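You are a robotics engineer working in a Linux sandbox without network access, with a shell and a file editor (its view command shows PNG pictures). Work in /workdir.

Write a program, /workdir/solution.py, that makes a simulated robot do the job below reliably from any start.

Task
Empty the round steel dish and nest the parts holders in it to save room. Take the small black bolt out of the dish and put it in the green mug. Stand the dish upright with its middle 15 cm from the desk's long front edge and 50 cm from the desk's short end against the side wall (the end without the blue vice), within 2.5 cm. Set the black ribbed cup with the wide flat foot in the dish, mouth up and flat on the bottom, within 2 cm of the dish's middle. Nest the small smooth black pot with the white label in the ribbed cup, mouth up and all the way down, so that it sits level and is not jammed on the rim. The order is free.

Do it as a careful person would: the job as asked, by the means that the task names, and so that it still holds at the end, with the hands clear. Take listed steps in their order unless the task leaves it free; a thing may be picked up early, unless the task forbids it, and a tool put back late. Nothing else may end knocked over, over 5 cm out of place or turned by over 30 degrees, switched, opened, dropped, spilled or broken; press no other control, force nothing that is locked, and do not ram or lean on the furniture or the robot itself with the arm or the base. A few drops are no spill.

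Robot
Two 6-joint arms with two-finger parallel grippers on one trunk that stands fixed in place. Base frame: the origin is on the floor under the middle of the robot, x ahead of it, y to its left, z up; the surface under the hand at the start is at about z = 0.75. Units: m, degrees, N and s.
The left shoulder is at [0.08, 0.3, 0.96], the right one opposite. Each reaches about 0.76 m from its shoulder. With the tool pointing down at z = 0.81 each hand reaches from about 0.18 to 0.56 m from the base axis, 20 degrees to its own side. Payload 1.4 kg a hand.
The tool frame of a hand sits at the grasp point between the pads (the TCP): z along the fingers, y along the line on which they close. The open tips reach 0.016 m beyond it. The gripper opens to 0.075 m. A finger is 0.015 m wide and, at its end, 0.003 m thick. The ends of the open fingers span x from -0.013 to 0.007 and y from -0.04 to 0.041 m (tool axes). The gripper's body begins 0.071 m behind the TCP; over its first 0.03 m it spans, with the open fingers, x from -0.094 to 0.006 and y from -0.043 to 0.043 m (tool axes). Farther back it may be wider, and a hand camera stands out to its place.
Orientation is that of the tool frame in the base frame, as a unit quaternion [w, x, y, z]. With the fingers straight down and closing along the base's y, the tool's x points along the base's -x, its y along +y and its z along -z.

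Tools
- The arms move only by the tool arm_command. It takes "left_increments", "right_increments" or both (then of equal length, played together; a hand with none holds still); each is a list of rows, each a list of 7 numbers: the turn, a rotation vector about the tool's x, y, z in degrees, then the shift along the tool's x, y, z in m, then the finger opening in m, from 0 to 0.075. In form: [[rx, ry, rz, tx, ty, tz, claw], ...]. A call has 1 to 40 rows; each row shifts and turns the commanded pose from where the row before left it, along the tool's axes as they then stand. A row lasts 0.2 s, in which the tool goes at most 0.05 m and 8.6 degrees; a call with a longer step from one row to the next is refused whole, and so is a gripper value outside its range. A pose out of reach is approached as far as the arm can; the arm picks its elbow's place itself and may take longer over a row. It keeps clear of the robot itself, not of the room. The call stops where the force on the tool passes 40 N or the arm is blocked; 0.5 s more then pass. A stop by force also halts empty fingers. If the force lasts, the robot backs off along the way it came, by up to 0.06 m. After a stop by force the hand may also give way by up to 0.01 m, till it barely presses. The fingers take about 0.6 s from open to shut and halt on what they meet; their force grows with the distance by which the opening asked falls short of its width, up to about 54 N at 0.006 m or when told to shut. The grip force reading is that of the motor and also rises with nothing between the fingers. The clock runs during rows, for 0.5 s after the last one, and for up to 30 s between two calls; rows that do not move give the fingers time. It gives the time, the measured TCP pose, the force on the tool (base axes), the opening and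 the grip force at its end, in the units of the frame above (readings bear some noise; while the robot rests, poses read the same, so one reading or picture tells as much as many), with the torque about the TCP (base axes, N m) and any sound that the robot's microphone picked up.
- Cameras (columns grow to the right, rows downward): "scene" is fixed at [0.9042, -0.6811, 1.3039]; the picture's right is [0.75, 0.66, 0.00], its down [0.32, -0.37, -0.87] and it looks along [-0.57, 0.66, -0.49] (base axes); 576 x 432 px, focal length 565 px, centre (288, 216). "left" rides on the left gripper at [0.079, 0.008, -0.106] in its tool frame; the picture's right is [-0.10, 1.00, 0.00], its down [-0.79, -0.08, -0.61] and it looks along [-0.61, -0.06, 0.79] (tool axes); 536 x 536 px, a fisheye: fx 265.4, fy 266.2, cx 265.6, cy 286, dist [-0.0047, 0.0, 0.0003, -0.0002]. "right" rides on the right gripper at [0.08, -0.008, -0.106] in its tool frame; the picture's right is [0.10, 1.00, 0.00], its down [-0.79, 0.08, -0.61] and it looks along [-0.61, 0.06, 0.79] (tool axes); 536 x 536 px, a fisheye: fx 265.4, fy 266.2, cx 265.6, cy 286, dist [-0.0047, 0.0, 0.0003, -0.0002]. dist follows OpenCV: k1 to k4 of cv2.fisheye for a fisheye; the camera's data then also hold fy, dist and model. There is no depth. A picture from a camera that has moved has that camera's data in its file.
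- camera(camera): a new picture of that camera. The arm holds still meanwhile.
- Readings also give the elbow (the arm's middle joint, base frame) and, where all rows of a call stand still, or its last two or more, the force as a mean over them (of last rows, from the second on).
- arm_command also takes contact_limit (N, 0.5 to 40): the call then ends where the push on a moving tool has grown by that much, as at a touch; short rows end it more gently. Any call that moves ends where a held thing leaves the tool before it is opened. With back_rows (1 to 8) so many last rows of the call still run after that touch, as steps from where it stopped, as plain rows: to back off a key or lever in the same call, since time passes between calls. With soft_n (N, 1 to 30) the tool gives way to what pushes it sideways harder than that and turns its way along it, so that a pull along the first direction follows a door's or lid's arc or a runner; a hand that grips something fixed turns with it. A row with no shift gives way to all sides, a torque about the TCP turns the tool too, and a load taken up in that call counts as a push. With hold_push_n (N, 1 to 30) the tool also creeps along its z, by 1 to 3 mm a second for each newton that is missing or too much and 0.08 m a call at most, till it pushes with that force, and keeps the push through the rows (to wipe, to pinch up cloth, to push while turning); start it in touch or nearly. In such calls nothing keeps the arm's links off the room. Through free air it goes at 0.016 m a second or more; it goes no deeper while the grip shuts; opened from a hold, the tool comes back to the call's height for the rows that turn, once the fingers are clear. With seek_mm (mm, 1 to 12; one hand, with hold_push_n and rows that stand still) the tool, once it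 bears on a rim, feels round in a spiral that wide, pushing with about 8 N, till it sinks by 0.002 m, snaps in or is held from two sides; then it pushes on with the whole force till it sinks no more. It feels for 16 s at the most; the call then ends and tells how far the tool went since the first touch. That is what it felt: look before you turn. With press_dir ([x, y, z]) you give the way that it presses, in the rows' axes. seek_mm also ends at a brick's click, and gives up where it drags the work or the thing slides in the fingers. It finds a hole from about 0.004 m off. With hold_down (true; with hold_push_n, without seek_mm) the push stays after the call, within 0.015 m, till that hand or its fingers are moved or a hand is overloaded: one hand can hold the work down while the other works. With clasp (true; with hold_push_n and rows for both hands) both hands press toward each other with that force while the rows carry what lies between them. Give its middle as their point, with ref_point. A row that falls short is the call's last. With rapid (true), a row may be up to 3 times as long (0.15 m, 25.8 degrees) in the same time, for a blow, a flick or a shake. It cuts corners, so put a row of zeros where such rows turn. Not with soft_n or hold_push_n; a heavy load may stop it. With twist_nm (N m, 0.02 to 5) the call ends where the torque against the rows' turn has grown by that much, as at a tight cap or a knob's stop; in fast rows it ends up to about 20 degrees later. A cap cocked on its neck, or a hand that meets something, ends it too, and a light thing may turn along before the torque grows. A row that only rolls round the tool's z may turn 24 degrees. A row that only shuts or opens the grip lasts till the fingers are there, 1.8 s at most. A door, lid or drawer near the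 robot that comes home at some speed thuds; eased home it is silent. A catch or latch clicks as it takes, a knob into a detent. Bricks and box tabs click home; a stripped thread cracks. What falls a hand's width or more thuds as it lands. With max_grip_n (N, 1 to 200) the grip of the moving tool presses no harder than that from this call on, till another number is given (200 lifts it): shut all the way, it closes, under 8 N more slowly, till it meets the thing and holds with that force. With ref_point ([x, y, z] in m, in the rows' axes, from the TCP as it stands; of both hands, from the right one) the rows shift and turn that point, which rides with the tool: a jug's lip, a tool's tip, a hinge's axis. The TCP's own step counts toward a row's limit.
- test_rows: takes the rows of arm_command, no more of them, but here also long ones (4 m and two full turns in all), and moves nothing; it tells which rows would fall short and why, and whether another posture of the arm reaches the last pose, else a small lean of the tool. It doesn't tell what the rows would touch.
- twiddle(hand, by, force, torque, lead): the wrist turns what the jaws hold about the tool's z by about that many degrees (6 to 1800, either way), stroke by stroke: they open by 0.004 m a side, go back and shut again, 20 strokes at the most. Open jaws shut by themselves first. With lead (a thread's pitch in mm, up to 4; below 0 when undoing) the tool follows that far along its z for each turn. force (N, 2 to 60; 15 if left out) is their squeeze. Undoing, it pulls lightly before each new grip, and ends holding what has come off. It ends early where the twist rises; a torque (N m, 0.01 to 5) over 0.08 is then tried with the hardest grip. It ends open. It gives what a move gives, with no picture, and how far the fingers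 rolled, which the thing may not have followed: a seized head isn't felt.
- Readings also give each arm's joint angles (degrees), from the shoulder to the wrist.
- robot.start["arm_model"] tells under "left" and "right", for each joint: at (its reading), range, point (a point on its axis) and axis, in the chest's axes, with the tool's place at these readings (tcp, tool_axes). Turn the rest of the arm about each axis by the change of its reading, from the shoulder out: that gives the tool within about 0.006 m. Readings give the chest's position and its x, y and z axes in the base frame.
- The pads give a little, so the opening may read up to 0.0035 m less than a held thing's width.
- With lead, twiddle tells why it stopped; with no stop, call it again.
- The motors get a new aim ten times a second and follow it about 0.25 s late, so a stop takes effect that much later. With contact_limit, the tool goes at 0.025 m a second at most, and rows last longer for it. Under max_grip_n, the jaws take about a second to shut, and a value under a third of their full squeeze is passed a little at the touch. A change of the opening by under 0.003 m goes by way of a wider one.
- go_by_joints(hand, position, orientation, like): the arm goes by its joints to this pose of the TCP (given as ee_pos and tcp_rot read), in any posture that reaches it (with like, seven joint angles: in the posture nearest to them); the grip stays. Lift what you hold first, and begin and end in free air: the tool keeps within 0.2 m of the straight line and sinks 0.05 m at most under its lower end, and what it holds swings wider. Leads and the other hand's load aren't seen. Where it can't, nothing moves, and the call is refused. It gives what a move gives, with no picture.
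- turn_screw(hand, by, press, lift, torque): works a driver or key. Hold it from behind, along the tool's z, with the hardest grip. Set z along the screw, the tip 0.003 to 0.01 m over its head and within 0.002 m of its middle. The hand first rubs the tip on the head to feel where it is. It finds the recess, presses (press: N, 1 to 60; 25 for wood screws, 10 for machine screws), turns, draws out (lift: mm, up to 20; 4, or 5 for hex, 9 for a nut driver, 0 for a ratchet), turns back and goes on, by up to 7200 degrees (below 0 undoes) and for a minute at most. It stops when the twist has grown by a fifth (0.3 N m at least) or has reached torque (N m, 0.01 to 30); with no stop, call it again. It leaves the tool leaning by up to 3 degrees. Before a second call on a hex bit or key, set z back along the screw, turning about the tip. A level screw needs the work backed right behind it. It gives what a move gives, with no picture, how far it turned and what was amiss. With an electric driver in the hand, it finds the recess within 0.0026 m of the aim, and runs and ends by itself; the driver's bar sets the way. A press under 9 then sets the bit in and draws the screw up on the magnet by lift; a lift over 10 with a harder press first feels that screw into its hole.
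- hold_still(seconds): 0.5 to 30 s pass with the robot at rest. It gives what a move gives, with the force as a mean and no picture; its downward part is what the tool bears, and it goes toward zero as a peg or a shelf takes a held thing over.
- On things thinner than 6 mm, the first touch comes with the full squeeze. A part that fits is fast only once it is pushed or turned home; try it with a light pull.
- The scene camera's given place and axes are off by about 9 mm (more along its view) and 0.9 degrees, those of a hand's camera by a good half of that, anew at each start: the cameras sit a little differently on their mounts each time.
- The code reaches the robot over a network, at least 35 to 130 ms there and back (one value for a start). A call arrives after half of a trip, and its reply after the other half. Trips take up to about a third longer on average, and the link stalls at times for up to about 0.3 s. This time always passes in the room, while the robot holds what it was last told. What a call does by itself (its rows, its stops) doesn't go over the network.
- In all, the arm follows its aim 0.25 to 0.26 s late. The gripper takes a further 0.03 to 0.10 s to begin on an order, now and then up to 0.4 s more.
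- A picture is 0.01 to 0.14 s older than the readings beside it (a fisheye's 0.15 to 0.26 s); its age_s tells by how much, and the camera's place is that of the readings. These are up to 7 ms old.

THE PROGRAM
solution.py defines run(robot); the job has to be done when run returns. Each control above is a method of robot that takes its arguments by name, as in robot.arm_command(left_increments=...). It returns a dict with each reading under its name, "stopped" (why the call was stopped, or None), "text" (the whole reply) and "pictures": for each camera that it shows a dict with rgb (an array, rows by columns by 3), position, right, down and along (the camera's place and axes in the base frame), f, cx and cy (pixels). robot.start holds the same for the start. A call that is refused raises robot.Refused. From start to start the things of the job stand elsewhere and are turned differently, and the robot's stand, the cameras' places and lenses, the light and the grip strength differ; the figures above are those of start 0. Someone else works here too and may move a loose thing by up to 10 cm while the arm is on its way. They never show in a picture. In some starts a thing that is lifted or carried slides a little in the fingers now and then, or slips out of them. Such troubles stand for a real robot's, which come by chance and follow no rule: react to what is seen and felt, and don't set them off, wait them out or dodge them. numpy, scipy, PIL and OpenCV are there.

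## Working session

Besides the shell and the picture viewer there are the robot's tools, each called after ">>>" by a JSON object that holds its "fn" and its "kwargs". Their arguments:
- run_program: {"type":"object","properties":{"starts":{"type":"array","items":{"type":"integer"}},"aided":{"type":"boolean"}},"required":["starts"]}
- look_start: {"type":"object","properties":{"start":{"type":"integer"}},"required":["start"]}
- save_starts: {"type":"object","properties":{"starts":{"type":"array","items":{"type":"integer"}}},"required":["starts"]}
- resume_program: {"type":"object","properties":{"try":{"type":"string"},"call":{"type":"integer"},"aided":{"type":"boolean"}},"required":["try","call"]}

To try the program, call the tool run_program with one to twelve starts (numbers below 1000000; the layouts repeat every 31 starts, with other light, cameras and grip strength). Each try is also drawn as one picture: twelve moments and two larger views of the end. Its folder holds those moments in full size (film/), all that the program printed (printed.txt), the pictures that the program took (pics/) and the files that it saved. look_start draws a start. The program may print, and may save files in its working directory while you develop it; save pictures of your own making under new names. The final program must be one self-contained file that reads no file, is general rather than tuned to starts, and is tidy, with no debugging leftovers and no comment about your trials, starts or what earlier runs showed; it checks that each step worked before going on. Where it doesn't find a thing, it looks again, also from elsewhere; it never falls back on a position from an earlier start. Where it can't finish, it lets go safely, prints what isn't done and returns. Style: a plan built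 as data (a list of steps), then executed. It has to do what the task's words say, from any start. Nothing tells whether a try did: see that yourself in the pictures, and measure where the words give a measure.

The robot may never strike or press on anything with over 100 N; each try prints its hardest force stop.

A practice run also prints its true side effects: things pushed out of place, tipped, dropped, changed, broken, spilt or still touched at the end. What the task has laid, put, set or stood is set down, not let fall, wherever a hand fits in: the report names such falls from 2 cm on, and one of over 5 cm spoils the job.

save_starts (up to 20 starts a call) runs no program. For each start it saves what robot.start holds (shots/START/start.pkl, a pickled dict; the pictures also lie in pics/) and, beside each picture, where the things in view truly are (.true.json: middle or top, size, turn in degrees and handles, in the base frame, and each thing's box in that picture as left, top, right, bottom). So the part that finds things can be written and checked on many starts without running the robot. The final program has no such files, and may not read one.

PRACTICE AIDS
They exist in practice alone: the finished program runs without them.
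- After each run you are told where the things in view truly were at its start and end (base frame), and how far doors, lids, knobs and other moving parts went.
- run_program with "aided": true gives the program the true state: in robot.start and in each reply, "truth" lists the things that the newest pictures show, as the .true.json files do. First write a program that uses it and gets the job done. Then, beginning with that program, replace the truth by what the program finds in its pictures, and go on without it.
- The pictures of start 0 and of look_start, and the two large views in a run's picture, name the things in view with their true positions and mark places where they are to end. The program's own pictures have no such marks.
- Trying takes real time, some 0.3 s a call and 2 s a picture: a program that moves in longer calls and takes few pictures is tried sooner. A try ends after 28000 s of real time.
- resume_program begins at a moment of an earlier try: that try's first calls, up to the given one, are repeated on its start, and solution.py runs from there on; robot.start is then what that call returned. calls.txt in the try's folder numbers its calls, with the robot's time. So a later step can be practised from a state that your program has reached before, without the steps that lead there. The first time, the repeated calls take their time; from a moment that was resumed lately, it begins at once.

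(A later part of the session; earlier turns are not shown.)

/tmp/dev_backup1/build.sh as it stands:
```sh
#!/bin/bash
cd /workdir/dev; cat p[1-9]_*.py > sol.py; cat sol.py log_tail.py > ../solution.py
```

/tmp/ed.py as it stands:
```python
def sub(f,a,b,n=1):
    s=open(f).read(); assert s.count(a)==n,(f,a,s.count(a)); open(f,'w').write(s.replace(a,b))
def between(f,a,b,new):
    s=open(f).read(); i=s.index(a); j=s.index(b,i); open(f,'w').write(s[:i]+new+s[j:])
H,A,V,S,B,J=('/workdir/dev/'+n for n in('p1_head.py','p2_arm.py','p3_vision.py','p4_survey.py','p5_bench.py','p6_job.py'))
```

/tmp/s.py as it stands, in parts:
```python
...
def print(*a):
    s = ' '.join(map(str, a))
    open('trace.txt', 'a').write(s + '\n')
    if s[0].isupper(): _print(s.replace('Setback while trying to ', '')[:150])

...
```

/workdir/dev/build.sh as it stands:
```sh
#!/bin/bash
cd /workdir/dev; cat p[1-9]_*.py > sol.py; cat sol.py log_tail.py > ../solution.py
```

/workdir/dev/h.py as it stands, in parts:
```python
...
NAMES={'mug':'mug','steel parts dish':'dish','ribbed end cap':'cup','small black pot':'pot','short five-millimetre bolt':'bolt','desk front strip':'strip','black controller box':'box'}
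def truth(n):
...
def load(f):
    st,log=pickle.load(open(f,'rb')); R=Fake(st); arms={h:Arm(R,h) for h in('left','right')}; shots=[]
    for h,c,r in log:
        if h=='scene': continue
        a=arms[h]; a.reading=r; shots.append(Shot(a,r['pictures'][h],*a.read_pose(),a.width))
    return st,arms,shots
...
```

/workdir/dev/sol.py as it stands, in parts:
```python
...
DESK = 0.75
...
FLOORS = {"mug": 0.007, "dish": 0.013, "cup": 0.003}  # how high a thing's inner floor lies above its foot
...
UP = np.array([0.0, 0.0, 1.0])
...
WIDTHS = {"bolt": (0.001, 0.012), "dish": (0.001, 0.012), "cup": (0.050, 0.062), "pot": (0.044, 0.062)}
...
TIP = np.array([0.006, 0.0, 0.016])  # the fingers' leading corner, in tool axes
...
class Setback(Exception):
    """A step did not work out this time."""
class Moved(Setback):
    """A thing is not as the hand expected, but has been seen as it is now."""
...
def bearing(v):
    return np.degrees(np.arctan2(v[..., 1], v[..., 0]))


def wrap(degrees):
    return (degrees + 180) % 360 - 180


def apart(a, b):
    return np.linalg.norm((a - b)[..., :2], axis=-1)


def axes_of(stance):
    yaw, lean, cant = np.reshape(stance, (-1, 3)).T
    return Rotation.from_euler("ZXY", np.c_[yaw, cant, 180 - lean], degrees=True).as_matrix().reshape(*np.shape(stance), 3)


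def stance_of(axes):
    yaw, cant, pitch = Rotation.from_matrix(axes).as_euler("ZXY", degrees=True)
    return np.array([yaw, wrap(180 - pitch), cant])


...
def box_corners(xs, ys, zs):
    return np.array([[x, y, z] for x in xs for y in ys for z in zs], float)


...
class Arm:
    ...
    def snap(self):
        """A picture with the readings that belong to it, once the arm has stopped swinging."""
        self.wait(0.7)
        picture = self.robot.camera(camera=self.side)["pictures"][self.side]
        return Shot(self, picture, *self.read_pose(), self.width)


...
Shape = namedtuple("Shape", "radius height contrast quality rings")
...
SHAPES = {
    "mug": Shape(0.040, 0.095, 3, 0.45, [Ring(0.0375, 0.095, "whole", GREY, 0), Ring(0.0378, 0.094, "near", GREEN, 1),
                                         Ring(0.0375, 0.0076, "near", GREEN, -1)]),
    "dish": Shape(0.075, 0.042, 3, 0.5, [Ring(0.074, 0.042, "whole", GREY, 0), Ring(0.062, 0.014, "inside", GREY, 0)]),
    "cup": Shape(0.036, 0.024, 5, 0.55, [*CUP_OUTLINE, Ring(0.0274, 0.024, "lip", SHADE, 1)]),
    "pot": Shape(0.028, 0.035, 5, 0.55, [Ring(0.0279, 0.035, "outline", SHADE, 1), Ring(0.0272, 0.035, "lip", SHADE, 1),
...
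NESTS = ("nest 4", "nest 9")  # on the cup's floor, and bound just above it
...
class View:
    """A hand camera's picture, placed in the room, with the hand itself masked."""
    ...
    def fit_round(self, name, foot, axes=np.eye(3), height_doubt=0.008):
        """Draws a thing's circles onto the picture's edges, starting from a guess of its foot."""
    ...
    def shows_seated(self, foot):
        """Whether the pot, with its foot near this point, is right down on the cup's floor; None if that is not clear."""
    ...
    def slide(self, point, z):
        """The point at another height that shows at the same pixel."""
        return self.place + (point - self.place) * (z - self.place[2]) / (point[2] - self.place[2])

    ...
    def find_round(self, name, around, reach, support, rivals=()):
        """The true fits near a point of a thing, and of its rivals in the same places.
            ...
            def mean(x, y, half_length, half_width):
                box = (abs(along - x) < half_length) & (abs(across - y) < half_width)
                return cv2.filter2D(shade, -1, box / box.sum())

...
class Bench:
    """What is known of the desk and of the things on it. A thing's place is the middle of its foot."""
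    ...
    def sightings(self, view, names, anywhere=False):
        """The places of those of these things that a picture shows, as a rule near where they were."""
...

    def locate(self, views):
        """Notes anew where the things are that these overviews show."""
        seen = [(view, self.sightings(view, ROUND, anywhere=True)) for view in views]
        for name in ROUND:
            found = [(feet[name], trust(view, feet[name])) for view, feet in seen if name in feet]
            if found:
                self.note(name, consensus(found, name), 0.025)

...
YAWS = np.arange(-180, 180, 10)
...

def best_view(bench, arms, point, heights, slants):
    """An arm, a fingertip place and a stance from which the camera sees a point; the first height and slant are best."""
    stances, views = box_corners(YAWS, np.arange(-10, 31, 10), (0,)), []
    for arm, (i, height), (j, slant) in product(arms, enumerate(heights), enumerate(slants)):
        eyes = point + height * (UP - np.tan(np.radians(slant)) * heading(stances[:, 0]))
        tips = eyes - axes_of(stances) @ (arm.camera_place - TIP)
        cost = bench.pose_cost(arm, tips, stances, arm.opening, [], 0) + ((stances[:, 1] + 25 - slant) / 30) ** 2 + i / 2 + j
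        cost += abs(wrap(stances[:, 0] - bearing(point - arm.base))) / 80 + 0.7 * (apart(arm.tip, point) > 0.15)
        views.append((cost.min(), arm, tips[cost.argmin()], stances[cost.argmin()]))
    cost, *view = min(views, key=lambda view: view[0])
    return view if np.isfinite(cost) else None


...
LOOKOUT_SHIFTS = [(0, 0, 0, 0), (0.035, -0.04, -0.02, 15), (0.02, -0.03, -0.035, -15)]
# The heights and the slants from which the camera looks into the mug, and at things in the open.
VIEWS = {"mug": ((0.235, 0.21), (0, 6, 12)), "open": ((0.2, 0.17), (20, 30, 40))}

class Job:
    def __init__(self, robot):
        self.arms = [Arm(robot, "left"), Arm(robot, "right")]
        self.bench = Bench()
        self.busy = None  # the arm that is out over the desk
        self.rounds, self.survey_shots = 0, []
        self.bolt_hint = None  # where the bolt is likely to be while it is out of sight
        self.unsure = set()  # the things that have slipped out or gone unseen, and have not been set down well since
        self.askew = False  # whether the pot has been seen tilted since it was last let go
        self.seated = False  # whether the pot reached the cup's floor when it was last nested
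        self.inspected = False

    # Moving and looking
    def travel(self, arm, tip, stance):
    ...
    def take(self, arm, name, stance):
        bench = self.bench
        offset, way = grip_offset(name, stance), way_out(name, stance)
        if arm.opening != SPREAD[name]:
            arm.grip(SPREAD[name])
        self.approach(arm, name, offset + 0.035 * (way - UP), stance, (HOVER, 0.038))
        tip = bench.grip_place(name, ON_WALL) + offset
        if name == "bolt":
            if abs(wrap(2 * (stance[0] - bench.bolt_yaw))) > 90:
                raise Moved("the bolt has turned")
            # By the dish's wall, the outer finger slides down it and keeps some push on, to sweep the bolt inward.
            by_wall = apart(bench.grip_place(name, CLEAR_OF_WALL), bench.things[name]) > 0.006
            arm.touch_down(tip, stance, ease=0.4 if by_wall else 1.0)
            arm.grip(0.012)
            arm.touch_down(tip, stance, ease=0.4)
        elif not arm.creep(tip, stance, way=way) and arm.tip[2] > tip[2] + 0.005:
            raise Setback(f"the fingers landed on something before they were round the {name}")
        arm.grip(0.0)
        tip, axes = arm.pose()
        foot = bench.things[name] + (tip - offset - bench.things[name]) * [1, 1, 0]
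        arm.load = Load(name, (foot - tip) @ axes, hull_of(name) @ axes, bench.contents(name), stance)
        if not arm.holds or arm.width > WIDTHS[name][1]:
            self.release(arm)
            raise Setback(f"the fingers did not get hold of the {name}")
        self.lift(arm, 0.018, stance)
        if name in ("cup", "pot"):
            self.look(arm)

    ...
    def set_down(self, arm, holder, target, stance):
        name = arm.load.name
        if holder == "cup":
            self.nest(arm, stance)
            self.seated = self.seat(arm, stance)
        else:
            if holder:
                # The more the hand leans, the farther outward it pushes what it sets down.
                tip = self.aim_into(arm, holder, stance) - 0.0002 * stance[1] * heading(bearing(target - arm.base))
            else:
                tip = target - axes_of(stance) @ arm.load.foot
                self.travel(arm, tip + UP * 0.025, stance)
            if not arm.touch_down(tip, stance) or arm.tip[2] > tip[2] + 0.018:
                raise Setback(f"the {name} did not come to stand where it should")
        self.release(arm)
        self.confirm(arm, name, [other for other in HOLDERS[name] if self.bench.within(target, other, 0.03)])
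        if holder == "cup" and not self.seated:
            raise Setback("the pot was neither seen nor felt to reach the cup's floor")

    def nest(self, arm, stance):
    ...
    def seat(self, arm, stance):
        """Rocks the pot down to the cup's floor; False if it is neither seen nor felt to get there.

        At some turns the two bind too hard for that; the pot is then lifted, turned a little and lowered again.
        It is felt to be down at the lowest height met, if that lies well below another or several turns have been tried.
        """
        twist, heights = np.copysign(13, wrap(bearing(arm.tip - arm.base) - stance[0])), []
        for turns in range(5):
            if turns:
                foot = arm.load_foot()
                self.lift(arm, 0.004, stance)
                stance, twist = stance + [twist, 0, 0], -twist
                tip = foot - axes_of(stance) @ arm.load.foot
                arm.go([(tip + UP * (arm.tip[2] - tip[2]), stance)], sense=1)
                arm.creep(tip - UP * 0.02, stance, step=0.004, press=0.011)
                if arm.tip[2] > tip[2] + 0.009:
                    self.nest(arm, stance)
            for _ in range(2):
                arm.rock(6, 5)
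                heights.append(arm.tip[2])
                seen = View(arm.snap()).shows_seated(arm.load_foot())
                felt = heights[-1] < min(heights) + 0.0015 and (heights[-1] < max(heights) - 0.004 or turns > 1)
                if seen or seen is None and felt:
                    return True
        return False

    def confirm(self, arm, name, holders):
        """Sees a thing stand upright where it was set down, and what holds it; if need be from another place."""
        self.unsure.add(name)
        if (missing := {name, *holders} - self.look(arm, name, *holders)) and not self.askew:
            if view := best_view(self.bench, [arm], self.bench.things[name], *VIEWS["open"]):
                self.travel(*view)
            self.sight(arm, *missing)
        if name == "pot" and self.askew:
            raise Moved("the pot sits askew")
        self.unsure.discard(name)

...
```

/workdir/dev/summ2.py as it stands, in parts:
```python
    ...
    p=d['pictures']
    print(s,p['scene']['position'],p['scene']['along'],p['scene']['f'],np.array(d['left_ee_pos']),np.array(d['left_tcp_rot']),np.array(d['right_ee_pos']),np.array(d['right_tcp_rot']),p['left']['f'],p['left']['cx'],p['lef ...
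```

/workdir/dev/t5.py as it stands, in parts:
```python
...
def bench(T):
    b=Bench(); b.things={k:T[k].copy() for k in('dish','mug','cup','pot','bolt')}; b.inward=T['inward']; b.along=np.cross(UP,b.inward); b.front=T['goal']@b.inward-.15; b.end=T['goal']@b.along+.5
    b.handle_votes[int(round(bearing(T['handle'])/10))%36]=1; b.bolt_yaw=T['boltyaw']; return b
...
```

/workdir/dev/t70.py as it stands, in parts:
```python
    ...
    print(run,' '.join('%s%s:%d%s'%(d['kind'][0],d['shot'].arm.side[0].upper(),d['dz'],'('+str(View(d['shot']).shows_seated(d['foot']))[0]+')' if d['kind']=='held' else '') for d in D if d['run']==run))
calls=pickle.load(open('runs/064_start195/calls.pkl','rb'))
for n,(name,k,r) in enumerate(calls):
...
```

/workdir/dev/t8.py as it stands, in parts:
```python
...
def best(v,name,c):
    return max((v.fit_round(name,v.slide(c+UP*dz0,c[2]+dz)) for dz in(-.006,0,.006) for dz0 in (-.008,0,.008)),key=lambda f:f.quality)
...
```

```bash
cd /workdir; cat > dev/t71.py <<'EOF'
from h import *
for run in ('195','186','194','192'):
    calls=pickle.load(open(f'runs/064_start{run}/calls.pkl','rb'))
    n0=next(n for n,(name,k,r) in enumerate(calls) if r['where'].endswith('take/lift/creep'))
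    print(run)
    for n in range(n0-(8 if run=='195' else 3),n0+1):
        name,k,r=calls[n]; s=r['side']
        if s+'_ee_pos' in r: print(' ',n,r['where'].split('take/')[-1][:18],np.round(1000*np.array(r[s+'_ee_pos']),1),r[s+'_wrist_force'],'w',r[s+'_width'],'g',r[s+'_finger_force'],bool(r['stopped']))
EOF
python3 dev/t71.py
cat > dev/t72.py <<'EOF'
from h import *
D=pickle.load(open('dev/seat3.pkl','rb'))
SHAPES['mouth']=Shape(0.028,0.035,5,0.5,SHAPES['pot'].rings[:2])
SHAPES['rim']=Shape(0.075,0.042,3,0.5,SHAPES['dish'].rings[:1])
R=[]
for d in D:
    if d['kind']=='inspect': continue
    v=View(d['shot']); th=d['things']; T=d['T']
    if d['kind']=='held': th={**th,'pot':d['foot']}
    dish=v.find_round('dish',th['dish'],0.03,lambda*_:DESK)
    nest=[f for n in NESTS for f in v.find_round(n,th['pot']*[1,1,0]+UP*.763,0.03,lambda*_:.763)]
    if not dish or not nest: print(d['run'],d['kind'],'miss',len(dish),len(nest)); continue
    dish=max(dish,key=merit); nest=max(nest,key=merit)
    top=nest.foot+UP*SHAPES[nest.name].height
    mouth=v.fit_round('mouth',top-UP*.035); rim=v.fit_round('rim',dish.foot)
    tt=np.array([*T['pot']['centre'][:2],T['pot']['centre'][2]+.0175])-np.array([*T['dish']['centre'][:2],.792])
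    o=dict(run=d['run'],kind=d['kind'],dz=d['dz'],eye=v.place,dish=dish,rim=rim,nest=nest,mouth=mouth,tt=tt,i=d['i'],side=d['shot'].arm.side,ss=v.shows_seated(top-UP*.035))
    R.append(o)
pickle.dump(R,open('dev/seat3_fits.pkl','wb'))
EOF
time python3 dev/t72.py
```

```text
195
  51 touch_down/creep [465.  -87.4 781.2] [3.7, 2.5, 5.9] w 0.0264 g 0.3 False
  52 touch_down/creep [464.9 -87.2 781.8] [4.8, 4.1, 4.7] w 0.0264 g 0.1 False
  53 grip [463.  -88.3 781.9] [2.7, 3.5, 3.5] w 0.0119 g 0.3 False
  54 touch_down/creep [463.2 -89.  781.3] [-8.6, -6.1, 4.8] w 0.0119 g 0.2 False
  55 touch_down/creep [463.2 -88.5 781.2] [-6.8, -4.3, 5.9] w 0.0118 g 0.1 False
  56 touch_down/creep [463.4 -88.8 780.9] [-5.5, -2.7, 7.5] w 0.0118 g 0.1 False
  57 touch_down/creep [463.6 -89.1 781.5] [5.0, 5.3, 6.3] w 0.0118 g 0.1 False
  58 grip [462.9 -89.1 783.2] [1.0, 0.3, 1.9] w 0.0043 g 6.0 True
  59 lift/creep [461.9 -90.9 784.9] [4.7, 4.2, -1.1] w 0.0043 g 6.1 False
186
  55 touch_down/creep [511.5 -93.  780.2] [-5.0, -2.3, 7.1] w 0.0124 g 1.1 False
  56 touch_down/creep [511.  -92.  780.7] [-3.7, -2.4, 4.7] w 0.0123 g 0.1 False
  57 grip [514.7 -90.1 780.3] [-4.0, -1.9, 4.1] w 0.0037 g 53.9 False
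  58 lift/creep [513.3 -91.9 781.5] [-5.5, -1.3, 0.2] w 0.0037 g 53.9 False
194
  57 touch_down/creep [462.9 -93.1 779.6] [-1.8, -1.2, 5.9] w 0.0119 g 0.2 False
  58 touch_down/creep [463.  -93.1 779.8] [3.3, 2.9, 7.0] w 0.0119 g 0.0 False
  59 grip [461.2 -94.3 780. ] [3.3, 2.6, 7.0] w 0.0037 g 56.5 False
  60 lift/creep [461.2 -93.6 780.8] [4.3, 2.5, 2.8] w 0.0037 g 57.2 False
192
  58 touch_down/creep [ 463.  -136.3  781.4] [-3.2, -1.0, 7.8] w 0.0116 g 1.1 False
  59 touch_down/creep [ 462.9 -135.7  781.9] [3.1, 2.6, 5.7] w 0.0116 g 0.4 False
  60 grip [ 462.2 -135.7  782. ] [3.2, 2.0, 5.8] w 0.0035 g 59.4 False
  61 lift/creep [ 462.4 -136.8  782.7] [4.0, 2.4, 0.0] w 0.0035 g 59.1 False
real	2m29.107s
user	2m28.523s
sys	0m0.720s
```

```bash
cd /workdir; cat > dev/t73.py <<'EOF'
from h import *
R=pickle.load(open('dev/seat3_fits.pkl','rb'))
def ray(o,a,b):
    top=o[a].foot+UP*SHAPES[o[a].name].height; rim=o[b].foot+UP*.042; e=o['eye']
    s=(top-e)[:2]/(e-top)[2]   # outward per unit of descent
    return top[:2]+s*(top[2]-rim[2])-rim[:2], s, top[2]-rim[2]
G=[]
for o in R:
    if o['kind']=='held' : G.append([o])
    else: G[-1].append(o)
for a,b in (('mouth','rim'),('nest','dish'),('mouth','dish')):
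  print(a,b)
  for g in G:
    g=[o for o in g if o['kind']!='held']
    if len(g)<4: continue
    def solve(gs):
        A=np.vstack([np.c_[np.eye(2),ray(o,a,b)[1]] for o in gs]); y=np.concatenate([ray(o,a,b)[0] for o in gs])
        x=np.linalg.lstsq(A,y,rcond=None)[0]; return 1000*x[2]-g[0]['dz']
    s=[o for o in g if o['kind']=='side']
    print('%4s dz %d'%(g[0]['run'],g[0]['dz']),'L-R %.1f'%solve([s[0],s[2]]),'c+L %.1f c+R %.1f'%(solve([g[0],s[0]]),solve([g[0],s[2]])),'c+L+R %.1f'%solve([g[0],s[0],s[2]]),'| single',' '.join('%.1f'%(1000*ray(o,a,b)[2]-o['dz']) for o in g[:5]),'|',''.join(str(o['ss'])[0] for o in g[:5]) if a=='nest' else '')
EOF
python3 dev/t73.py
```

```text
mouth rimTraceback (most recent call last):
  File "/workdir/dev/t73.py", line 20, in <module>
    print('%4s dz %d'%(g[0]['run'],g[0]['dz']),'L-R %.1f'%solve([s[0],s[2]]),'c+L %.1f c+R %.1f'%(solve([g[0],s[0]]),solve([g[0],s[2]])),'c+L+R %.1f'%solve([g[0],s[0],s[2]]),'| single',' '.join('%.1f'%(1000*ray(o,a,b)[2]-o['dz']) for o in g[:5]),'|',''.join(str(o['ss'])[0] for o in g[:5]) if a=='nest' else '')
                                                          ~~~~~^^^^^^^^^^^^^
  File "/workdir/dev/t73.py", line 17, in solve
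    A=np.vstack([np.c_[np.eye(2),ray(o,a,b)[1]] for o in gs]); y=np.concatenate([ray(o,a,b)[0] for o in gs])
                                 ~~~^^^^^^^
  File "/workdir/dev/t73.py", line 4, in ray
    top=o[a].foot+UP*SHAPES[o[a].name].height; rim=o[b].foot+UP*.042; e=o['eye']
                     ~~~~~~^^^^^^^^^^^
KeyError: 'mouth'
```

```bash
cd /workdir; sed -i "s/^R=pickle.load/SHAPES['mouth']=SHAPES['pot']\nR=pickle.load/" dev/t73.py; python3 dev/t73.py 2>&1 | head -90
```

```text
mouth rim
 171 dz 0 L-R 10.0 c+L 10.2 c+R 9.5 c+L+R 10.0 | single 8.8 9.9 8.2 8.0 10.5 | 
 171 dz 0 L-R 9.7 c+L 9.9 c+R 9.4 c+L+R 9.7 | single 8.4 9.6 8.6 8.0 10.8 | 
 175 dz 3 L-R 9.7 c+L 8.6 c+R 9.9 c+L+R 9.5 | single 11.3 12.1 12.0 13.3 | 
 175 dz 0 L-R 10.3 c+L 10.1 c+R 9.8 c+L+R 10.1 | single 9.9 8.9 10.9 11.9 -3.0 | 
 177 dz 4 L-R 9.5 c+L 9.8 c+R 9.0 c+L+R 9.4 | single 8.9 8.5 8.7 10.7 11.0 | 
 177 dz 0 L-R 9.8 c+L 10.0 c+R 9.5 c+L+R 9.7 | single 9.0 10.7 9.4 9.6 10.1 | 
 179 dz 0 L-R 9.8 c+L 9.7 c+R 9.4 c+L+R 9.7 | single 8.5 9.0 8.3 8.6 | 
 179 dz 0 L-R 9.7 c+L 9.8 c+R 9.2 c+L+R 9.6 | single 8.5 9.1 8.2 8.2 | 
 186 dz 0 L-R 10.4 c+L 10.7 c+R 10.7 c+L+R 10.5 | single 10.6 12.0 9.7 11.5 11.3 | 
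 186 dz 0 L-R 10.4 c+L 10.6 c+R 10.7 c+L+R 10.5 | single 9.8 11.4 9.8 11.7 11.5 | 
 188 dz 0 L-R 9.9 c+L 10.2 c+R 9.7 c+L+R 9.9 | single 9.6 11.4 9.5 10.4 10.8 | 
 188 dz 0 L-R 9.9 c+L 9.8 c+R 10.0 c+L+R 9.9 | single 9.9 11.2 9.5 10.8 10.6 | 
 190 dz 5 L-R 9.5 c+L 9.6 c+R 8.9 c+L+R 9.4 | single 10.8 10.5 10.7 9.9 | 
 190 dz 0 L-R 9.6 c+L 9.6 c+R 9.1 c+L+R 9.5 | single 10.0 9.6 10.7 9.6 | 
 192 dz 1 L-R 9.6 c+L 9.6 c+R 9.6 c+L+R 9.6 | single 11.3 13.3 12.3 10.1 9.1 | 
 192 dz 0 L-R 9.9 c+L 9.8 c+R 9.9 c+L+R 9.9 | single 10.4 12.3 10.3 10.7 9.8 | 
 194 dz 5 L-R 9.4 c+L 9.9 c+R 8.8 c+L+R 9.3 | single 10.5 10.6 9.5 10.7 11.9 | 
 194 dz 0 L-R 9.7 c+L 9.4 c+R 9.7 c+L+R 9.6 | single 9.3 11.4 9.4 10.7 10.3 | 
 195 dz 5 L-R 9.1 c+L 9.7 c+R 8.5 c+L+R 9.1 | single 9.8 11.5 8.5 10.0 8.6 | 
 195 dz 0 L-R 9.5 c+L 9.5 c+R 9.5 c+L+R 9.5 | single 10.1 12.1 10.0 10.9 9.6 | 
 196 dz 0 L-R 10.0 c+L 10.1 c+R 9.5 c+L+R 9.9 | single 9.8 9.9 10.0 10.3 | 
 196 dz 0 L-R 9.9 c+L 9.8 c+R 9.4 c+L+R 9.8 | single 9.9 10.5 9.8 9.9 | 
  85 dz 0 L-R 9.6 c+L 9.7 c+R 9.3 c+L+R 9.6 | single 9.7 11.5 10.5 10.3 9.8 | 
  85 dz 0 L-R 9.5 c+L 9.6 c+R 9.2 c+L+R 9.5 | single 9.9 11.1 10.2 10.3 10.0 | 
nest dish
 171 dz 0 L-R 10.2 c+L 10.5 c+R 9.7 c+L+R 10.2 | single 8.7 10.4 9.5 10.2 11.4 | TTTTT
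 171 dz 0 L-R 10.2 c+L 10.4 c+R 9.8 c+L+R 10.2 | single 9.3 10.0 9.5 8.9 11.6 | TTTTT
 175 dz 3 L-R 10.6 c+L 9.3 c+R 9.9 c+L+R 10.2 | single 10.8 10.7 11.0 11.8 | NNNN
 175 dz 0 L-R 10.2 c+L 10.3 c+R 10.2 c+L+R 10.2 | single 10.6 10.8 10.8 12.6 -2.6 | TTTTT
 177 dz 4 L-R 9.3 c+L 9.8 c+R 9.1 c+L+R 9.3 | single 8.7 9.7 9.7 10.0 11.3 | FFFTT
 177 dz 0 L-R 9.8 c+L 10.3 c+R 9.4 c+L+R 9.8 | single 9.6 11.0 10.5 9.7 10.3 | TTTTT
 179 dz 0 L-R 10.1 c+L 10.0 c+R 9.5 c+L+R 9.9 | single 9.7 9.5 9.8 9.7 | TTTT
 179 dz 0 L-R 10.1 c+L 10.0 c+R 9.4 c+L+R 9.9 | single 10.1 9.4 9.8 9.9 | TTTT
 186 dz 0 L-R 10.1 c+L 10.6 c+R 9.9 c+L+R 10.1 | single 10.3 12.1 9.1 11.2 11.4 | TTTNT
 186 dz 0 L-R 10.2 c+L 10.4 c+R 9.9 c+L+R 10.2 | single 10.2 12.2 8.5 11.9 11.5 | TTNTT
 188 dz 0 L-R 10.2 c+L 10.5 c+R 9.7 c+L+R 10.2 | single 10.4 12.1 8.9 10.7 10.3 | TTTTT
 188 dz 0 L-R 10.2 c+L 10.4 c+R 9.9 c+L+R 10.2 | single 10.8 11.9 10.7 10.5 10.3 | TTTTT
 190 dz 5 L-R 9.3 c+L 9.6 c+R 8.6 c+L+R 9.2 | single 10.2 10.7 10.3 9.3 | FFFF
 190 dz 0 L-R 9.3 c+L 9.8 c+R 8.2 c+L+R 9.3 | single 11.0 10.2 11.8 10.2 | TTTT
 192 dz 1 L-R 10.2 c+L 10.7 c+R 9.2 c+L+R 10.1 | single 10.3 11.5 11.1 11.2 9.9 | TTTTT
 192 dz 0 L-R 10.3 c+L 10.9 c+R 9.8 c+L+R 10.3 | single 11.2 10.9 11.4 11.3 9.9 | TTTTT
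 194 dz 5 L-R 9.7 c+L 9.7 c+R 9.6 c+L+R 9.7 | single 9.4 10.8 10.0 10.2 12.1 | FFFNF
 194 dz 0 L-R 9.9 c+L 9.7 c+R 9.9 c+L+R 9.9 | single 9.6 11.3 10.0 11.0 10.9 | TTTTT
 195 dz 5 L-R 9.4 c+L 10.5 c+R 8.6 c+L+R 9.4 | single 10.1 10.7 9.4 9.8 8.9 | NFFNF
 195 dz 0 L-R 9.6 c+L 10.5 c+R 9.0 c+L+R 9.6 | single 10.3 11.0 10.7 9.8 10.5 | TTTTT
 196 dz 0 L-R 10.2 c+L 10.5 c+R 9.6 c+L+R 10.1 | single 11.7 11.2 8.3 11.8 | TTTT
 196 dz 0 L-R 10.0 c+L 10.5 c+R 9.2 c+L+R 9.9 | single 12.0 10.9 10.7 11.2 | TTTT
  85 dz 0 L-R 10.0 c+L 10.4 c+R 9.6 c+L+R 10.0 | single 9.6 10.8 9.5 11.0 10.6 | TTTTT
  85 dz 0 L-R 10.1 c+L 10.4 c+R 9.8 c+L+R 10.1 | single 9.6 10.1 10.1 11.7 10.5 | TTTTT
mouth dish
 171 dz 0 L-R 10.3 c+L 10.4 c+R 10.0 c+L+R 10.3 | single 8.2 9.4 8.1 8.5 10.8 | 
 171 dz 0 L-R 10.2 c+L 10.3 c+R 9.9 c+L+R 10.1 | single 8.3 9.1 8.5 8.4 11.2 | 
 175 dz 3 L-R 9.9 c+L 9.0 c+R 10.1 c+L+R 9.8 | single 11.5 11.8 12.0 14.0 | 
 175 dz 0 L-R 10.7 c+L 11.1 c+R 10.4 c+L+R 10.6 | single 9.7 8.9 10.7 12.7 -2.4 | 
 177 dz 4 L-R 9.5 c+L 9.6 c+R 9.6 c+L+R 9.6 | single 7.8 8.2 8.9 11.2 11.1 | 
 177 dz 0 L-R 9.8 c+L 10.0 c+R 9.7 c+L+R 9.8 | single 8.8 10.3 9.4 9.9 10.4 | 
 179 dz 0 L-R 10.0 c+L 10.0 c+R 9.7 c+L+R 9.9 | single 8.5 8.8 8.4 9.4 | 
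 179 dz 0 L-R 10.0 c+L 9.7 c+R 9.6 c+L+R 9.8 | single 8.5 8.8 8.6 9.0 | 
 186 dz 0 L-R 10.3 c+L 11.1 c+R 10.0 c+L+R 10.3 | single 10.8 11.4 8.5 10.3 11.6 | 
 186 dz 0 L-R 10.5 c+L 10.7 c+R 10.2 c+L+R 10.5 | single 9.8 11.1 7.8 10.7 11.9 | 
 188 dz 0 L-R 10.1 c+L 10.4 c+R 9.6 c+L+R 10.1 | single 10.1 11.6 8.4 11.0 10.7 | 
 188 dz 0 L-R 10.1 c+L 10.3 c+R 9.9 c+L+R 10.1 | single 10.4 11.3 10.1 11.3 10.6 | 
 190 dz 5 L-R 9.2 c+L 9.7 c+R 8.4 c+L+R 9.2 | single 11.0 10.7 10.8 9.3 | 
 190 dz 0 L-R 9.4 c+L 9.8 c+R 8.5 c+L+R 9.3 | single 10.8 9.8 12.4 9.4 | 
 192 dz 1 L-R 10.0 c+L 10.5 c+R 9.3 c+L+R 10.0 | single 11.9 12.7 12.6 10.4 9.5 | 
 192 dz 0 L-R 10.2 c+L 10.6 c+R 9.8 c+L+R 10.2 | single 11.0 11.8 10.5 10.9 9.9 | 
 194 dz 5 L-R 9.6 c+L 9.6 c+R 9.5 c+L+R 9.6 | single 9.4 10.3 9.3 11.4 12.1 | 
 194 dz 0 L-R 9.8 c+L 9.5 c+R 10.0 c+L+R 9.8 | single 9.0 11.2 9.4 11.3 10.3 | 
 195 dz 5 L-R 9.2 c+L 9.8 c+R 8.6 c+L+R 9.2 | single 10.1 11.3 9.2 10.4 9.1 | 
 195 dz 0 L-R 9.4 c+L 10.1 c+R 9.1 c+L+R 9.4 | single 10.9 11.8 10.6 10.9 10.4 | 
 196 dz 0 L-R 10.2 c+L 10.5 c+R 9.8 c+L+R 10.2 | single 10.9 9.8 8.0 10.8 | 
 196 dz 0 L-R 10.1 c+L 10.5 c+R 9.4 c+L+R 10.0 | single 11.2 10.3 9.9 10.2 | 
  85 dz 0 L-R 10.0 c+L 10.3 c+R 9.6 c+L+R 10.0 | single 9.6 11.2 10.4 11.2 10.2 | 
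  85 dz 0 L-R 10.1 c+L 10.3 c+R 9.8 c+L+R 10.1 | single 9.9 10.8 10.0 11.7 10.1 | 
```

```bash
cd /workdir; cat > dev/t74.py <<'EOF'
from h import *
calls=pickle.load(open('runs/064_start195/calls.pkl','rb'))
print([(r.get('right_width'),r.get('right_finger_force')) for name,k,r in calls[58:80:3]])
print(calls[58][2]['text'].split('right_ee_pos')[1][:420].replace('\n',' | '))
st,log=pickle.load(open('runs/064_start175/log.pkl','rb'))
for i,(h,c,r) in enumerate(log):
    if c<225: continue
    T={NAMES[t['name']]:t for t in r.get('truth',[]) if t['name'] in NAMES}
    if 'cup' not in T or 'dish' not in T: continue
    f=lambda a:np.round(1000*np.array(a)).astype(int)
    print(i,c,h[0],r['where'].replace('attempt/','').replace('bring/play/','')[-30:],r['load'] and r['load'][0],'true',f(np.subtract(T['cup']['centre'],T['dish']['centre'])),'tilt',T['cup']['tilt'],'noted',f(r['things']['cup']-r['things']['dish']))
EOF
python3 dev/t74.py | cut -c1-500 | head -50
```

```text
[(0.0043, 6.0), (0.0043, 6.2), (0.0043, 6.4), (0.0043, 6.4), (None, None), (0.0043, 6.2), (0.0043, 6.3), (0.0043, 6.4)]
: [0.4629, -0.0891, 0.7832] | right_tcp_rot: [0.019, 0.777, -0.628, 0.014] | right_wrist_force: [1.0, 0.3, 1.9] | right_mean force: [0.46, 1.52, 7.98] | right_torque: [-0.02, 0.04, 0.06] | right_width: 0.0043 | right_finger_force: 6.0 | right_joint angles: [33.6, 55.8, 0.0, 68.2, 57.7, 92.2, -68.4] | right_elbow: [0.259, -0.1672, 1.1109] | right joints allow a turn about the tool's z of: [190.0, -40.0] | chest position: [-0.0001, -0.0, 
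25 229 l take/approach/sight/look None true [-1  0  5] tilt 0 noted [-2  0 14]
26 239 l take/look pot true [-1  0  5] tilt 0 noted [-2  0 14]
27 244 l t/aim_into/approach/sight/look pot true [-1  0  5] tilt 0 noted [-2  0 14]
28 262 l set_down/_s pot true [ 3 -3  5] tilt 0 noted [-3  0 14]
29 272 l set_down/_c/confirm/look None true [ 3 -3  5] tilt 0 noted [-3  0 14]
30 276 l set_down/_c/side_views None true [ 3 -3  5] tilt 0 noted [ 1 -2 17]
31 279 l set_down/_c/side_views None true [ 3 -3  5] tilt 0 noted [ 1 -2 17]
32 282 l set_down/_c/side_views None true [ 3 -3  5] tilt 0 noted [ 1 -2 17]
33 291 l recover/look_round None true [ 3 -3  5] tilt 0 noted [ 1 -2 17]
34 294 l recover/look_round None true [ 3 -3  5] tilt 0 noted [ 1 -2 17]
35 297 l recover/look_round None true [ 3 -3  5] tilt 0 noted [ 1 -2 17]
36 302 r recover/look_round None true [ 3 -3  5] tilt 0 noted [ 1 -2 17]
37 305 r recover/look_round None true [ 3 -3  5] tilt 0 noted [ 1 -2 17]
38 308 r recover/look_round None true [ 3 -3  5] tilt 0 noted [ 1 -2 17]
39 311 r recover/look_round None true [ 3 -3  5] tilt 0 noted [ 1 -2 17]
40 316 l take/approach/sight/look None true [ 3 -3  5] tilt 0 noted [ 1 -2 17]
41 323 l take/approach/sight/look None true [ 3 -3  5] tilt 0 noted [ 1 -2 17]
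42 338 l take/look pot true [ 3 -3  5] tilt 0 noted [ 1 -2 17]
43 343 l t/aim_into/approach/sight/look pot true [ 3 -3  5] tilt 0 noted [ 1 -2 17]
44 365 l set_down/_s/seat pot true [ 6 -3  5] tilt 0 noted [ 1 -2 14]
45 368 l set_down/_s/seat pot true [ 7 -5  5] tilt 0 noted [ 1 -2 14]
46 388 l set_down/_s/seat pot true [14 -5  5] tilt 0 noted [ 1 -2 14]
47 398 l set_down/_c/confirm/look None true [14 -5  5] tilt 0 noted [ 1 -2 14]
48 404 l set_down/_c/side_views None true [14 -5  5] tilt 0 noted [13 -5 13]
49 407 l set_down/_c/side_views None true [14 -5  5] tilt 0 noted [13 -5 13]
50 410 l set_down/_c/side_views None true [14 -5  5] tilt 0 noted [13 -5 13]
51 414 l take/approach/sight/look None true [14 -5  5] tilt 0 noted [13 -5 13]
52 421 l take/approach/sight/look None true [14 -5  5] tilt 0 noted [13 -2 14]
53 433 l take/look cup true [16 -4 28] tilt 1 noted [13 -3 12]
54 439 l n/aim_into/approach/sight/look cup true [ 4  0 57] tilt 0 noted [13 -3 12]
55 469 l /play/set_down/_c/confirm/look None true [  0 152  -9] tilt 0 noted [  0 153  -1]
56 474 l recover/look_round None true [  0 152  -9] tilt 0 noted [  0 153  -1]
57 477 l recover/look_round None true [  0 152  -9] tilt 0 noted [  0 153  -1]
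58 480 l recover/look_round None true [  0 152  -9] tilt 0 noted [  0 153  -1]
59 486 r recover/look_round None true [  0 152  -9] tilt 0 noted [  0 153  -1]
60 489 r recover/look_round None true [  0 152  -9] tilt 0 noted [  0 153  -1]
61 492 r recover/look_round None true [  0 152  -9] tilt 0 noted [  0 153  -1]
62 495 r recover/look_round None true [  0 152  -9] tilt 0 noted [  0 153  -1]
63 500 l take/approach/sight/look None true [  0 152  -9] tilt 0 noted [  0 153  -1]
64 508 l take/approach/sight/look None true [  0 152  -9] tilt 0 noted [  0 151  -1]
65 519 l take/look cup true [ -1 151  10] tilt 0 noted [ -1 151  -1]
66 524 l n/aim_into/approach/sight/look cup true [ 1  1 58] tilt 1 noted [ -1 151  -1]
67 544 l set_down/_c/confirm/look None true [-3 -1  5] tilt 0 noted [-2  0 15]
68 548 l inspect/look None true [-3 -1  5] tilt 0 noted [-3 -1 13]
69 553 r inspect/look None true [-3 -1  5] tilt 0 noted [-3 -1 13]
```

```bash
cd /workdir; cat > dev/t75.py <<'EOF'
from h import *
calls=pickle.load(open('runs/064_start175/calls.pkl','rb'))
for n in range(438,456):
    name,k,r=calls[n]; s=r['side']
    T={NAMES[t['name']]:t for t in r.get('truth',[]) if t['name'] in NAMES}
    if s and s+'_ee_pos' in r: print(n,r['where'][-32:],np.round(1000*np.array(r[s+'_ee_pos']),1),r[s+'_wrist_force'],'w',r[s+'_width'],T.get('cup',{}).get('centre'),'reach' in r['text'],r['load'] and np.round(1000*r['load'][2]))
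EOF
python3 dev/t75.py | cut -c1-220
cat > dev/t76.py <<'EOF'
from h import *
D=pickle.load(open('dev/seat3.pkl','rb')); G=[]
for d in D:
    if d['kind']=='held': G.append([])
    if d['kind']!='side': continue
    v=View(d['shot']); b=Bench(); b.things=dict(d['things']); f=b.sightings(v,('dish','cup','pot'))
    if not {'dish','pot'}<=f.keys(): print(d['run'],d['i'],'miss',list(f)); continue
    mouth,rim=(f[n]+UP*SHAPES[n].height for n in('pot','dish'))
    G[-1].append((d,v.slide(mouth,rim[2])-rim,(mouth-v.place)/(v.place-mouth)[2]))
for g in G:
    if len(g)<3: continue
    out=[]
    for idx in ((0,2),(0,1),(1,2),(0,1,2)):
        o,s=(np.array([g[i][k] for i in idx]) for k in(1,2)); s=s-s.mean(0)
        out.append('%.1f (%.2f)'%(1000*(s*o).sum()/(s*s).sum()-10,(s*s).sum()))
    print(g[0][0]['run'],g[0][0]['dz'],*out,'lean',[round(stance_of(View(x[0]['shot']).tool)[1]) for x in g])
EOF
python3 dev/t76.py
```

```text
438 im_into/approach/sight/look/wait [569.5 100.6 836.7] [4.5, -1.6, -0.9] w 0.0585 [0.575, 0.1, 0.828] False [ 1. -0.  8.]
440 g/play/set_down/touch_down/creep [560.6 103.6 822.6] [9.2, -3.1, 0.0] w 0.0585 [0.565, 0.102, 0.814] False [ 1. -0.  8.]
441 g/play/set_down/touch_down/creep [564.2 101.  817.4] [3.5, -1.1, 0.3] w 0.0585 [0.569, 0.1, 0.81] False [ 1. -0.  8.]
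442 g/play/set_down/touch_down/creep [561.7 102.2 811.3] [-9.6, 4.8, 0.1] w 0.0585 [0.566, 0.101, 0.804] False [ 1. -0.  8.]
443 g/play/set_down/touch_down/creep [565.  100.5 810.2] [2.2, -0.5, 2.2] w 0.0585 [0.57, 0.099, 0.803] False [ 1. -0.  8.]
444 g/play/set_down/touch_down/creep [562.5 101.2 805.6] [9.1, -3.6, -2.1] w 0.0585 [0.567, 0.1, 0.797] False [ 1. -0.  8.]
445 ttempt/recover/let_go/lift/creep [562.6 100.8 815.3] [-0.3, 0.4, -2.4] w 0.0585 [0.568, 0.1, 0.807] False [ 1. -0.  8.]
446 ttempt/recover/let_go/lift/creep [561.3 101.4 822.4] [0.1, 0.2, -3.5] w 0.0585 [0.566, 0.1, 0.814] False [ 1. -0.  8.]
447 ttempt/recover/let_go/lift/creep [564.  100.5 835.7] [-0.4, 0.4, -1.7] w 0.0585 [0.569, 0.099, 0.828] False [ 1. -0.  8.]
448 /free_hands/play/set_down/travel [565.9 248.3 814.6] [4.0, -1.2, 0.7] w 0.0585 [0.571, 0.248, 0.808] False [ 1. -0.  8.]
449 ands/play/set_down/travel/settle [563.2 250.9 804.1] [0.9, 0.0, 2.5] w 0.0585 [0.568, 0.25, 0.798] False [ 1. -0.  8.]
450 ands/play/set_down/travel/settle [561.9 252.9 799.8] [-1.3, -0.3, 1.8] w 0.0585 [0.567, 0.252, 0.793] False [ 1. -0.  8.]
451 s/play/set_down/touch_down/creep [559.5 253.  786.7] [-3.3, 0.5, 1.1] w 0.0585 [0.564, 0.252, 0.78] False [ 1. -0.  8.]
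452 s/play/set_down/touch_down/creep [564.6 252.5 783.9] [-5.4, 0.3, 2.1] w 0.0585 [0.569, 0.252, 0.778] False [ 1. -0.  8.]
453 s/play/set_down/touch_down/creep [563.5 252.9 779.4] [0.0, -0.6, 2.0] w 0.0585 [0.568, 0.252, 0.773] False [ 1. -0.  8.]
454 s/play/set_down/touch_down/creep [562.3 252.7 774.9] [-0.7, -0.2, 1.0] w 0.0585 [0.567, 0.252, 0.769] False [ 1. -0.  8.]
455 s/play/set_down/touch_down/creep [562.  251.5 769.7] [2.2, -0.2, 1.5] w 0.0585 [0.567, 0.252, 0.763] False [ 1. -0.  8.]
171 0 0.1 (1.36) 0.1 (0.54) -0.2 (0.41) 0.0 (1.54) lean [20, 19, 25, 40]
171 0 0.1 (1.41) 0.4 (0.56) -0.3 (0.40) 0.1 (1.58) lean [20, 20, 25, 41]
175 3 3.6 (1.02) 2.5 (0.27) 3.2 (0.33) 3.4 (1.08) lean [35, 25, 40]
175 0 0.2 (0.94) -0.4 (0.24) 0.3 (0.31) 0.1 (1.00) lean [35, 25, 35]
177 4 3.3 (1.51) 4.0 (0.55) 3.0 (0.57) 3.4 (1.76) lean [20, 19, 25, 25]
177 0 -0.2 (1.51) 0.4 (0.53) -0.6 (0.56) -0.2 (1.74) lean [20, 20, 25, 20]
179 0 0.0 (0.90) -0.1 (0.24) -0.5 (0.30) -0.1 (0.96) lean [35, 29, 40]
179 0 0.1 (0.89) 0.3 (0.26) -0.6 (0.28) 0.0 (0.95) lean [35, 30, 40]
186 0 -0.1 (1.28) 1.8 (0.51) 0.1 (0.40) 0.4 (1.46) lean [25, 19, 25, 40]
186 0 0.1 (1.23) 1.8 (0.49) -0.8 (0.35) 0.4 (1.38) lean [25, 21, 25, 40]
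188 0 0.2 (1.32) 1.6 (0.53) -0.7 (0.40) 0.4 (1.50) lean [25, 20, 25, 40]
188 0 0.2 (1.29) 0.4 (0.51) -0.1 (0.38) 0.2 (1.45) lean [25, 20, 25, 40]
190 5 4.3 (1.65) 4.3 (0.58) 3.5 (0.59) 4.1 (1.88) lean [20, 20, 20]
190 0 -0.7 (1.52) 1.2 (0.53) -0.4 (0.53) -0.3 (1.73) lean [20, 20, 35]
192 1 1.1 (1.52) 1.3 (0.55) 0.5 (0.57) 1.0 (1.76) lean [20, 20, 20, 25]
192 0 0.3 (1.53) 0.6 (0.53) -0.1 (0.55) 0.3 (1.74) lean [20, 20, 20, 20]
194 5 4.7 (1.64) 5.0 (0.55) 4.6 (0.60) 4.7 (1.86) lean [20, 20, 20, 35]
194 0 -0.1 (1.51) -0.3 (0.53) -0.2 (0.56) -0.2 (1.73) lean [20, 20, 20, 35]
195 5 4.4 (1.63) 5.0 (0.59) 4.1 (0.58) 4.4 (1.86) lean [20, 20, 20, 35]
195 0 -0.5 (1.47) 0.1 (0.52) -1.0 (0.55) -0.5 (1.70) lean [20, 20, 20, 35]
196 0 0.2 (1.45) -0.9 (0.51) 1.2 (0.55) 0.2 (1.67) lean [20, 19, 20]
196 0 -0.0 (1.46) -0.1 (0.55) -0.5 (0.53) -0.1 (1.69) lean [20, 20, 35]
85 0 0.0 (1.04) 0.3 (0.35) -0.2 (0.29) 0.0 (1.12) lean [30, 20, 29, 41]
85 0 0.1 (1.06) 0.3 (0.34) -0.1 (0.30) 0.1 (1.13) lean [30, 20, 30, 35]
```

```bash
cd /workdir; cat > /tmp/e1.py <<'EOF'
exec(open('/tmp/ed.py').read())
sub(B,'''def best_view(bench, arms, point, heights, slants):
    """An arm, a fingertip place and a stance from which the camera sees a point; the first height and slant are best."""''',
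'''def best_view(bench, arms, point, heights, slants, aside=0):
    """An arm, a fingertip place and a stance from which the camera sees a point.

    The first height and slant are best, and a look that is turned by `aside` from the way that the arm reaches out.
    """''')
sub(B,"cost += abs(wrap(stances[:, 0] - bearing(point - arm.base))) / 80 + 0.7 * (apart(arm.tip, point) > 0.15)",
      "cost += abs(wrap(stances[:, 0] - bearing(point - arm.base) - aside)) / 80 + 0.7 * (apart(arm.tip, point) > 0.15)")
sub(B,'''    def locate(self, views):''','''    def gap_under_pot(self, views):
        """How far the nested pot is above the cup's floor; None if too few of these pictures show it.

        The higher its mouth is, the more that shifts against the dish's rim from one view to the next.
        """
        shifts, slopes = [], []
        for view in views:
            feet = self.sightings(view, ("dish", "cup", "pot"))
            if {"dish", "pot"} <= feet.keys():
                mouth, rim = (feet[name] + UP * SHAPES[name].height for name in ("pot", "dish"))
                shifts.append(view.slide(mouth, rim[2]) - rim)
                slopes.append((mouth - view.place) / (view.place - mouth)[2])
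        if len(slopes) < 2 or np.var(slopes, 0).sum() < 0.08:
            return None
        slopes = slopes - np.mean(slopes, 0)
        above_rim = np.sum(slopes * shifts) / np.sum(slopes ** 2)
        return above_rim + SHAPES["dish"].height - FLOORS["dish"] - SHAPES[NESTS[0]].height

    def locate(self, views):''')
sub(J,'''# The heights and the slants from which the camera looks into the mug, and at things in the open.
VIEWS = {"mug": ((0.235, 0.21), (0, 6, 12)), "open": ((0.2, 0.17), (20, 30, 40))}''',
'''# The heights and the slants from which the camera looks into the mug, at things in the open, and across the dish's rim.
VIEWS = {"mug": ((0.235, 0.21), (0, 6, 12)), "open": ((0.2, 0.17), (20, 30, 40)), "rim": ((0.145, 0.13), (42, 48))}''')
sub(J,'''        self.seated = False  # whether the pot reached the cup's floor when it was last nested
''','''        self.seated = False  # whether the pot reached the cup's floor when it was last nested
        self.binds = False  # whether it has been found to stick above that floor
''')
sub(J,'''        if not arm.holds or arm.width > WIDTHS[name][1]:
''','''        if arm.reading["stopped"] or not arm.holds or arm.width > WIDTHS[name][1]:
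''')
sub(J,'''        if holder == "cup" and not self.seated:
            raise Setback("the pot was neither seen nor felt to reach the cup's floor")
''','''        if holder == "cup":
            self.check_seat(arm)
''')
sub(J,"        for turns in range(5):\n","        for turns in range(1 if self.binds else 0, 5):\n")
sub(J,'''    def confirm(self, arm, name, holders):''','''    def check_seat(self, arm):
        """Measures from three sides whether the pot is right down. That overrules what was seen and felt while it was held."""
        rim, views = self.bench.things["dish"] + UP * SHAPES["dish"].height, []
        for aside in (-65, 0, 65):
            if view := best_view(self.bench, [arm], rim, *VIEWS["rim"], aside):
                self.travel(*view)
                views.append(View(arm.snap()))
        if (gap := self.bench.gap_under_pot(views)) is not None:
            self.seated = gap < 0.002
        if not self.seated:
            self.binds = True
            raise Moved("the pot has not reached the cup's floor")

    def confirm(self, arm, name, holders):''')
EOF
python3 /tmp/e1.py && bash dev/build.sh && cp dev/sol.py solution.py && cat > dev/t77.py <<'EOF'
from h import *
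D=pickle.load(open('dev/seat3.pkl','rb')); G=[]
for d in D:
    if d['kind']=='held': G.append([])
    if d['kind']=='confirm': G[-1].append(d)
for g in G[:]:
    if not g: continue
    d=g[0]; b=Bench(); b.things=dict(d['things']); T=truth(int(d['run'])); b.inward=T['inward']; b.along=np.cross(UP,b.inward); b.front=T['goal']@b.inward-.15; b.end=T['goal']@b.along+.5
    a=d['shot'].arm; st=pickle.load(open(f"runs/064_start{d['run']}/log.pkl",'rb'))[1][d['i']][2]; a.reading=st
    rim=b.things['dish']+UP*.042; out=[]; sl=[]
    for aside in(-65,0,65):
        v=best_view(b,[a],rim,*VIEWS['rim'],aside)
        if v:
            eye=v[1]+axes_of(v[2])@(a.camera_place-TIP); sl.append((rim-eye)/(eye-rim)[2]); out.append('%d/%d z%.0f'%(wrap(v[2][0]-bearing(rim-a.base)),v[2][1],1000*v[1][2]))
    print(d['run'],out,'var %.2f'%np.var(sl,0).sum())
EOF
python3 dev/t77.py | uniq
```

```text
171 ['-66/20 z834', '3/20 z834', '53/20 z834'] var 0.45
171 ['-66/20 z835', '3/20 z835', '53/20 z835'] var 0.45
175 ['-38/30 z862', '1/30 z862', '21/30 z862'] var 0.14
175 ['-38/30 z863', '1/30 z863', '21/30 z863'] var 0.14
177 ['-68/20 z844', '1/20 z844', '61/20 z844'] var 0.50
177 ['-68/20 z845', '1/20 z845', '61/20 z845'] var 0.50
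179 ['-28/30 z870', '1/30 z870', '21/30 z870'] var 0.10
186 ['-55/20 z846', '4/20 z846', '44/20 z846'] var 0.34
188 ['-56/20 z859', '3/20 z859', '53/20 z859'] var 0.40
188 ['-56/20 z858', '3/20 z858', '53/20 z858'] var 0.40
190 ['-66/20 z846', '3/20 z846', '63/20 z846'] var 0.50
190 ['-66/20 z850', '3/20 z850', '63/20 z850'] var 0.50
192 ['-69/20 z847', '0/20 z847', '60/20 z847'] var 0.50
192 ['-69/20 z848', '0/20 z848', '60/20 z848'] var 0.50
194 ['-64/20 z848', '-4/20 z848', '65/20 z848'] var 0.50
195 ['-63/20 z862', '-3/20 z862', '66/20 z862'] var 0.50
195 ['-62/20 z862', '-2/20 z862', '67/20 z862'] var 0.50
196 ['-64/20 z842', '-4/20 z842', '65/20 z842'] var 0.50
196 ['-64/20 z840', '-4/20 z840', '65/20 z840'] var 0.50
85 ['-51/30 z875', '-1/20 z855', '38/30 z875'] var 0.29
```

```bash
cd /workdir; cat > /tmp/e2.py <<'EOF'
exec(open('/tmp/ed.py').read())
sub(B,"stances, views = box_corners(YAWS, np.arange(-10, 31, 10), (0,)), []","stances, views = box_corners(YAWS, np.arange(-10, 41, 10), (0,)), []")
sub(B,"""        cost += abs(wrap(stances[:, 0] - bearing(point - arm.base) - aside)) / 80 + 0.7 * (apart(arm.tip, point) > 0.15)
""","""        cost += abs(wrap(stances[:, 0] - bearing(point - arm.base) - aside)) / (30 if aside else 80)
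        cost += 0.7 * (apart(arm.tip, point) > 0.15)
""")
sub(J,'"rim": ((0.145, 0.13), (42, 48))','"rim": ((0.145, 0.13), (44, 50))')
EOF
python3 /tmp/e2.py && bash dev/build.sh && cp dev/sol.py solution.py && python3 dev/t77.py | awk '!s[$1]++'; awk 'length>130' solution.py | head
```

```text
171 ['-66/20 z834', '3/20 z834', '63/30 z855'] var 0.58
175 ['-38/30 z862', '1/20 z843', '31/30 z862'] var 0.21
177 ['-68/20 z844', '1/20 z844', '61/20 z844'] var 0.58
179 ['-48/40 z892', '1/30 z870', '41/40 z892'] var 0.33
186 ['-65/20 z846', '4/20 z846', '54/30 z868'] var 0.52
188 ['-66/20 z859', '3/20 z859', '63/30 z878'] var 0.58
190 ['-66/20 z846', '3/20 z846', '63/20 z846'] var 0.58
192 ['-69/20 z847', '0/20 z847', '60/20 z847'] var 0.58
194 ['-64/20 z848', '-4/20 z848', '65/20 z848'] var 0.58
195 ['-63/20 z862', '-3/20 z862', '66/20 z862'] var 0.58
196 ['-64/20 z842', '-4/20 z842', '65/20 z842'] var 0.58
85 ['-51/30 z875', '-1/20 z855', '48/30 z875'] var 0.39
```

```bash
cd /workdir; cat > dev/s_tail.py <<'EOF'


# harness: the first nest is left unrocked but called seated
_seat, _gap, _N = Job.seat, Bench.gap_under_pot, [0]
def _s(self, arm, stance):
    _N[0] += 1
    return True if _N[0] == 1 else _seat(self, arm, stance)
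def _g(self, views):
    gap = _gap(self, views)
    print("Gap", len(views), gap and round(1000 * gap, 1))
    return gap
Job.seat, Bench.gap_under_pot = _s, _g
EOF
cat dev/sol.py dev/s_tail.py dev/log_tail.py > solution.py
```

```text
(no output)
```

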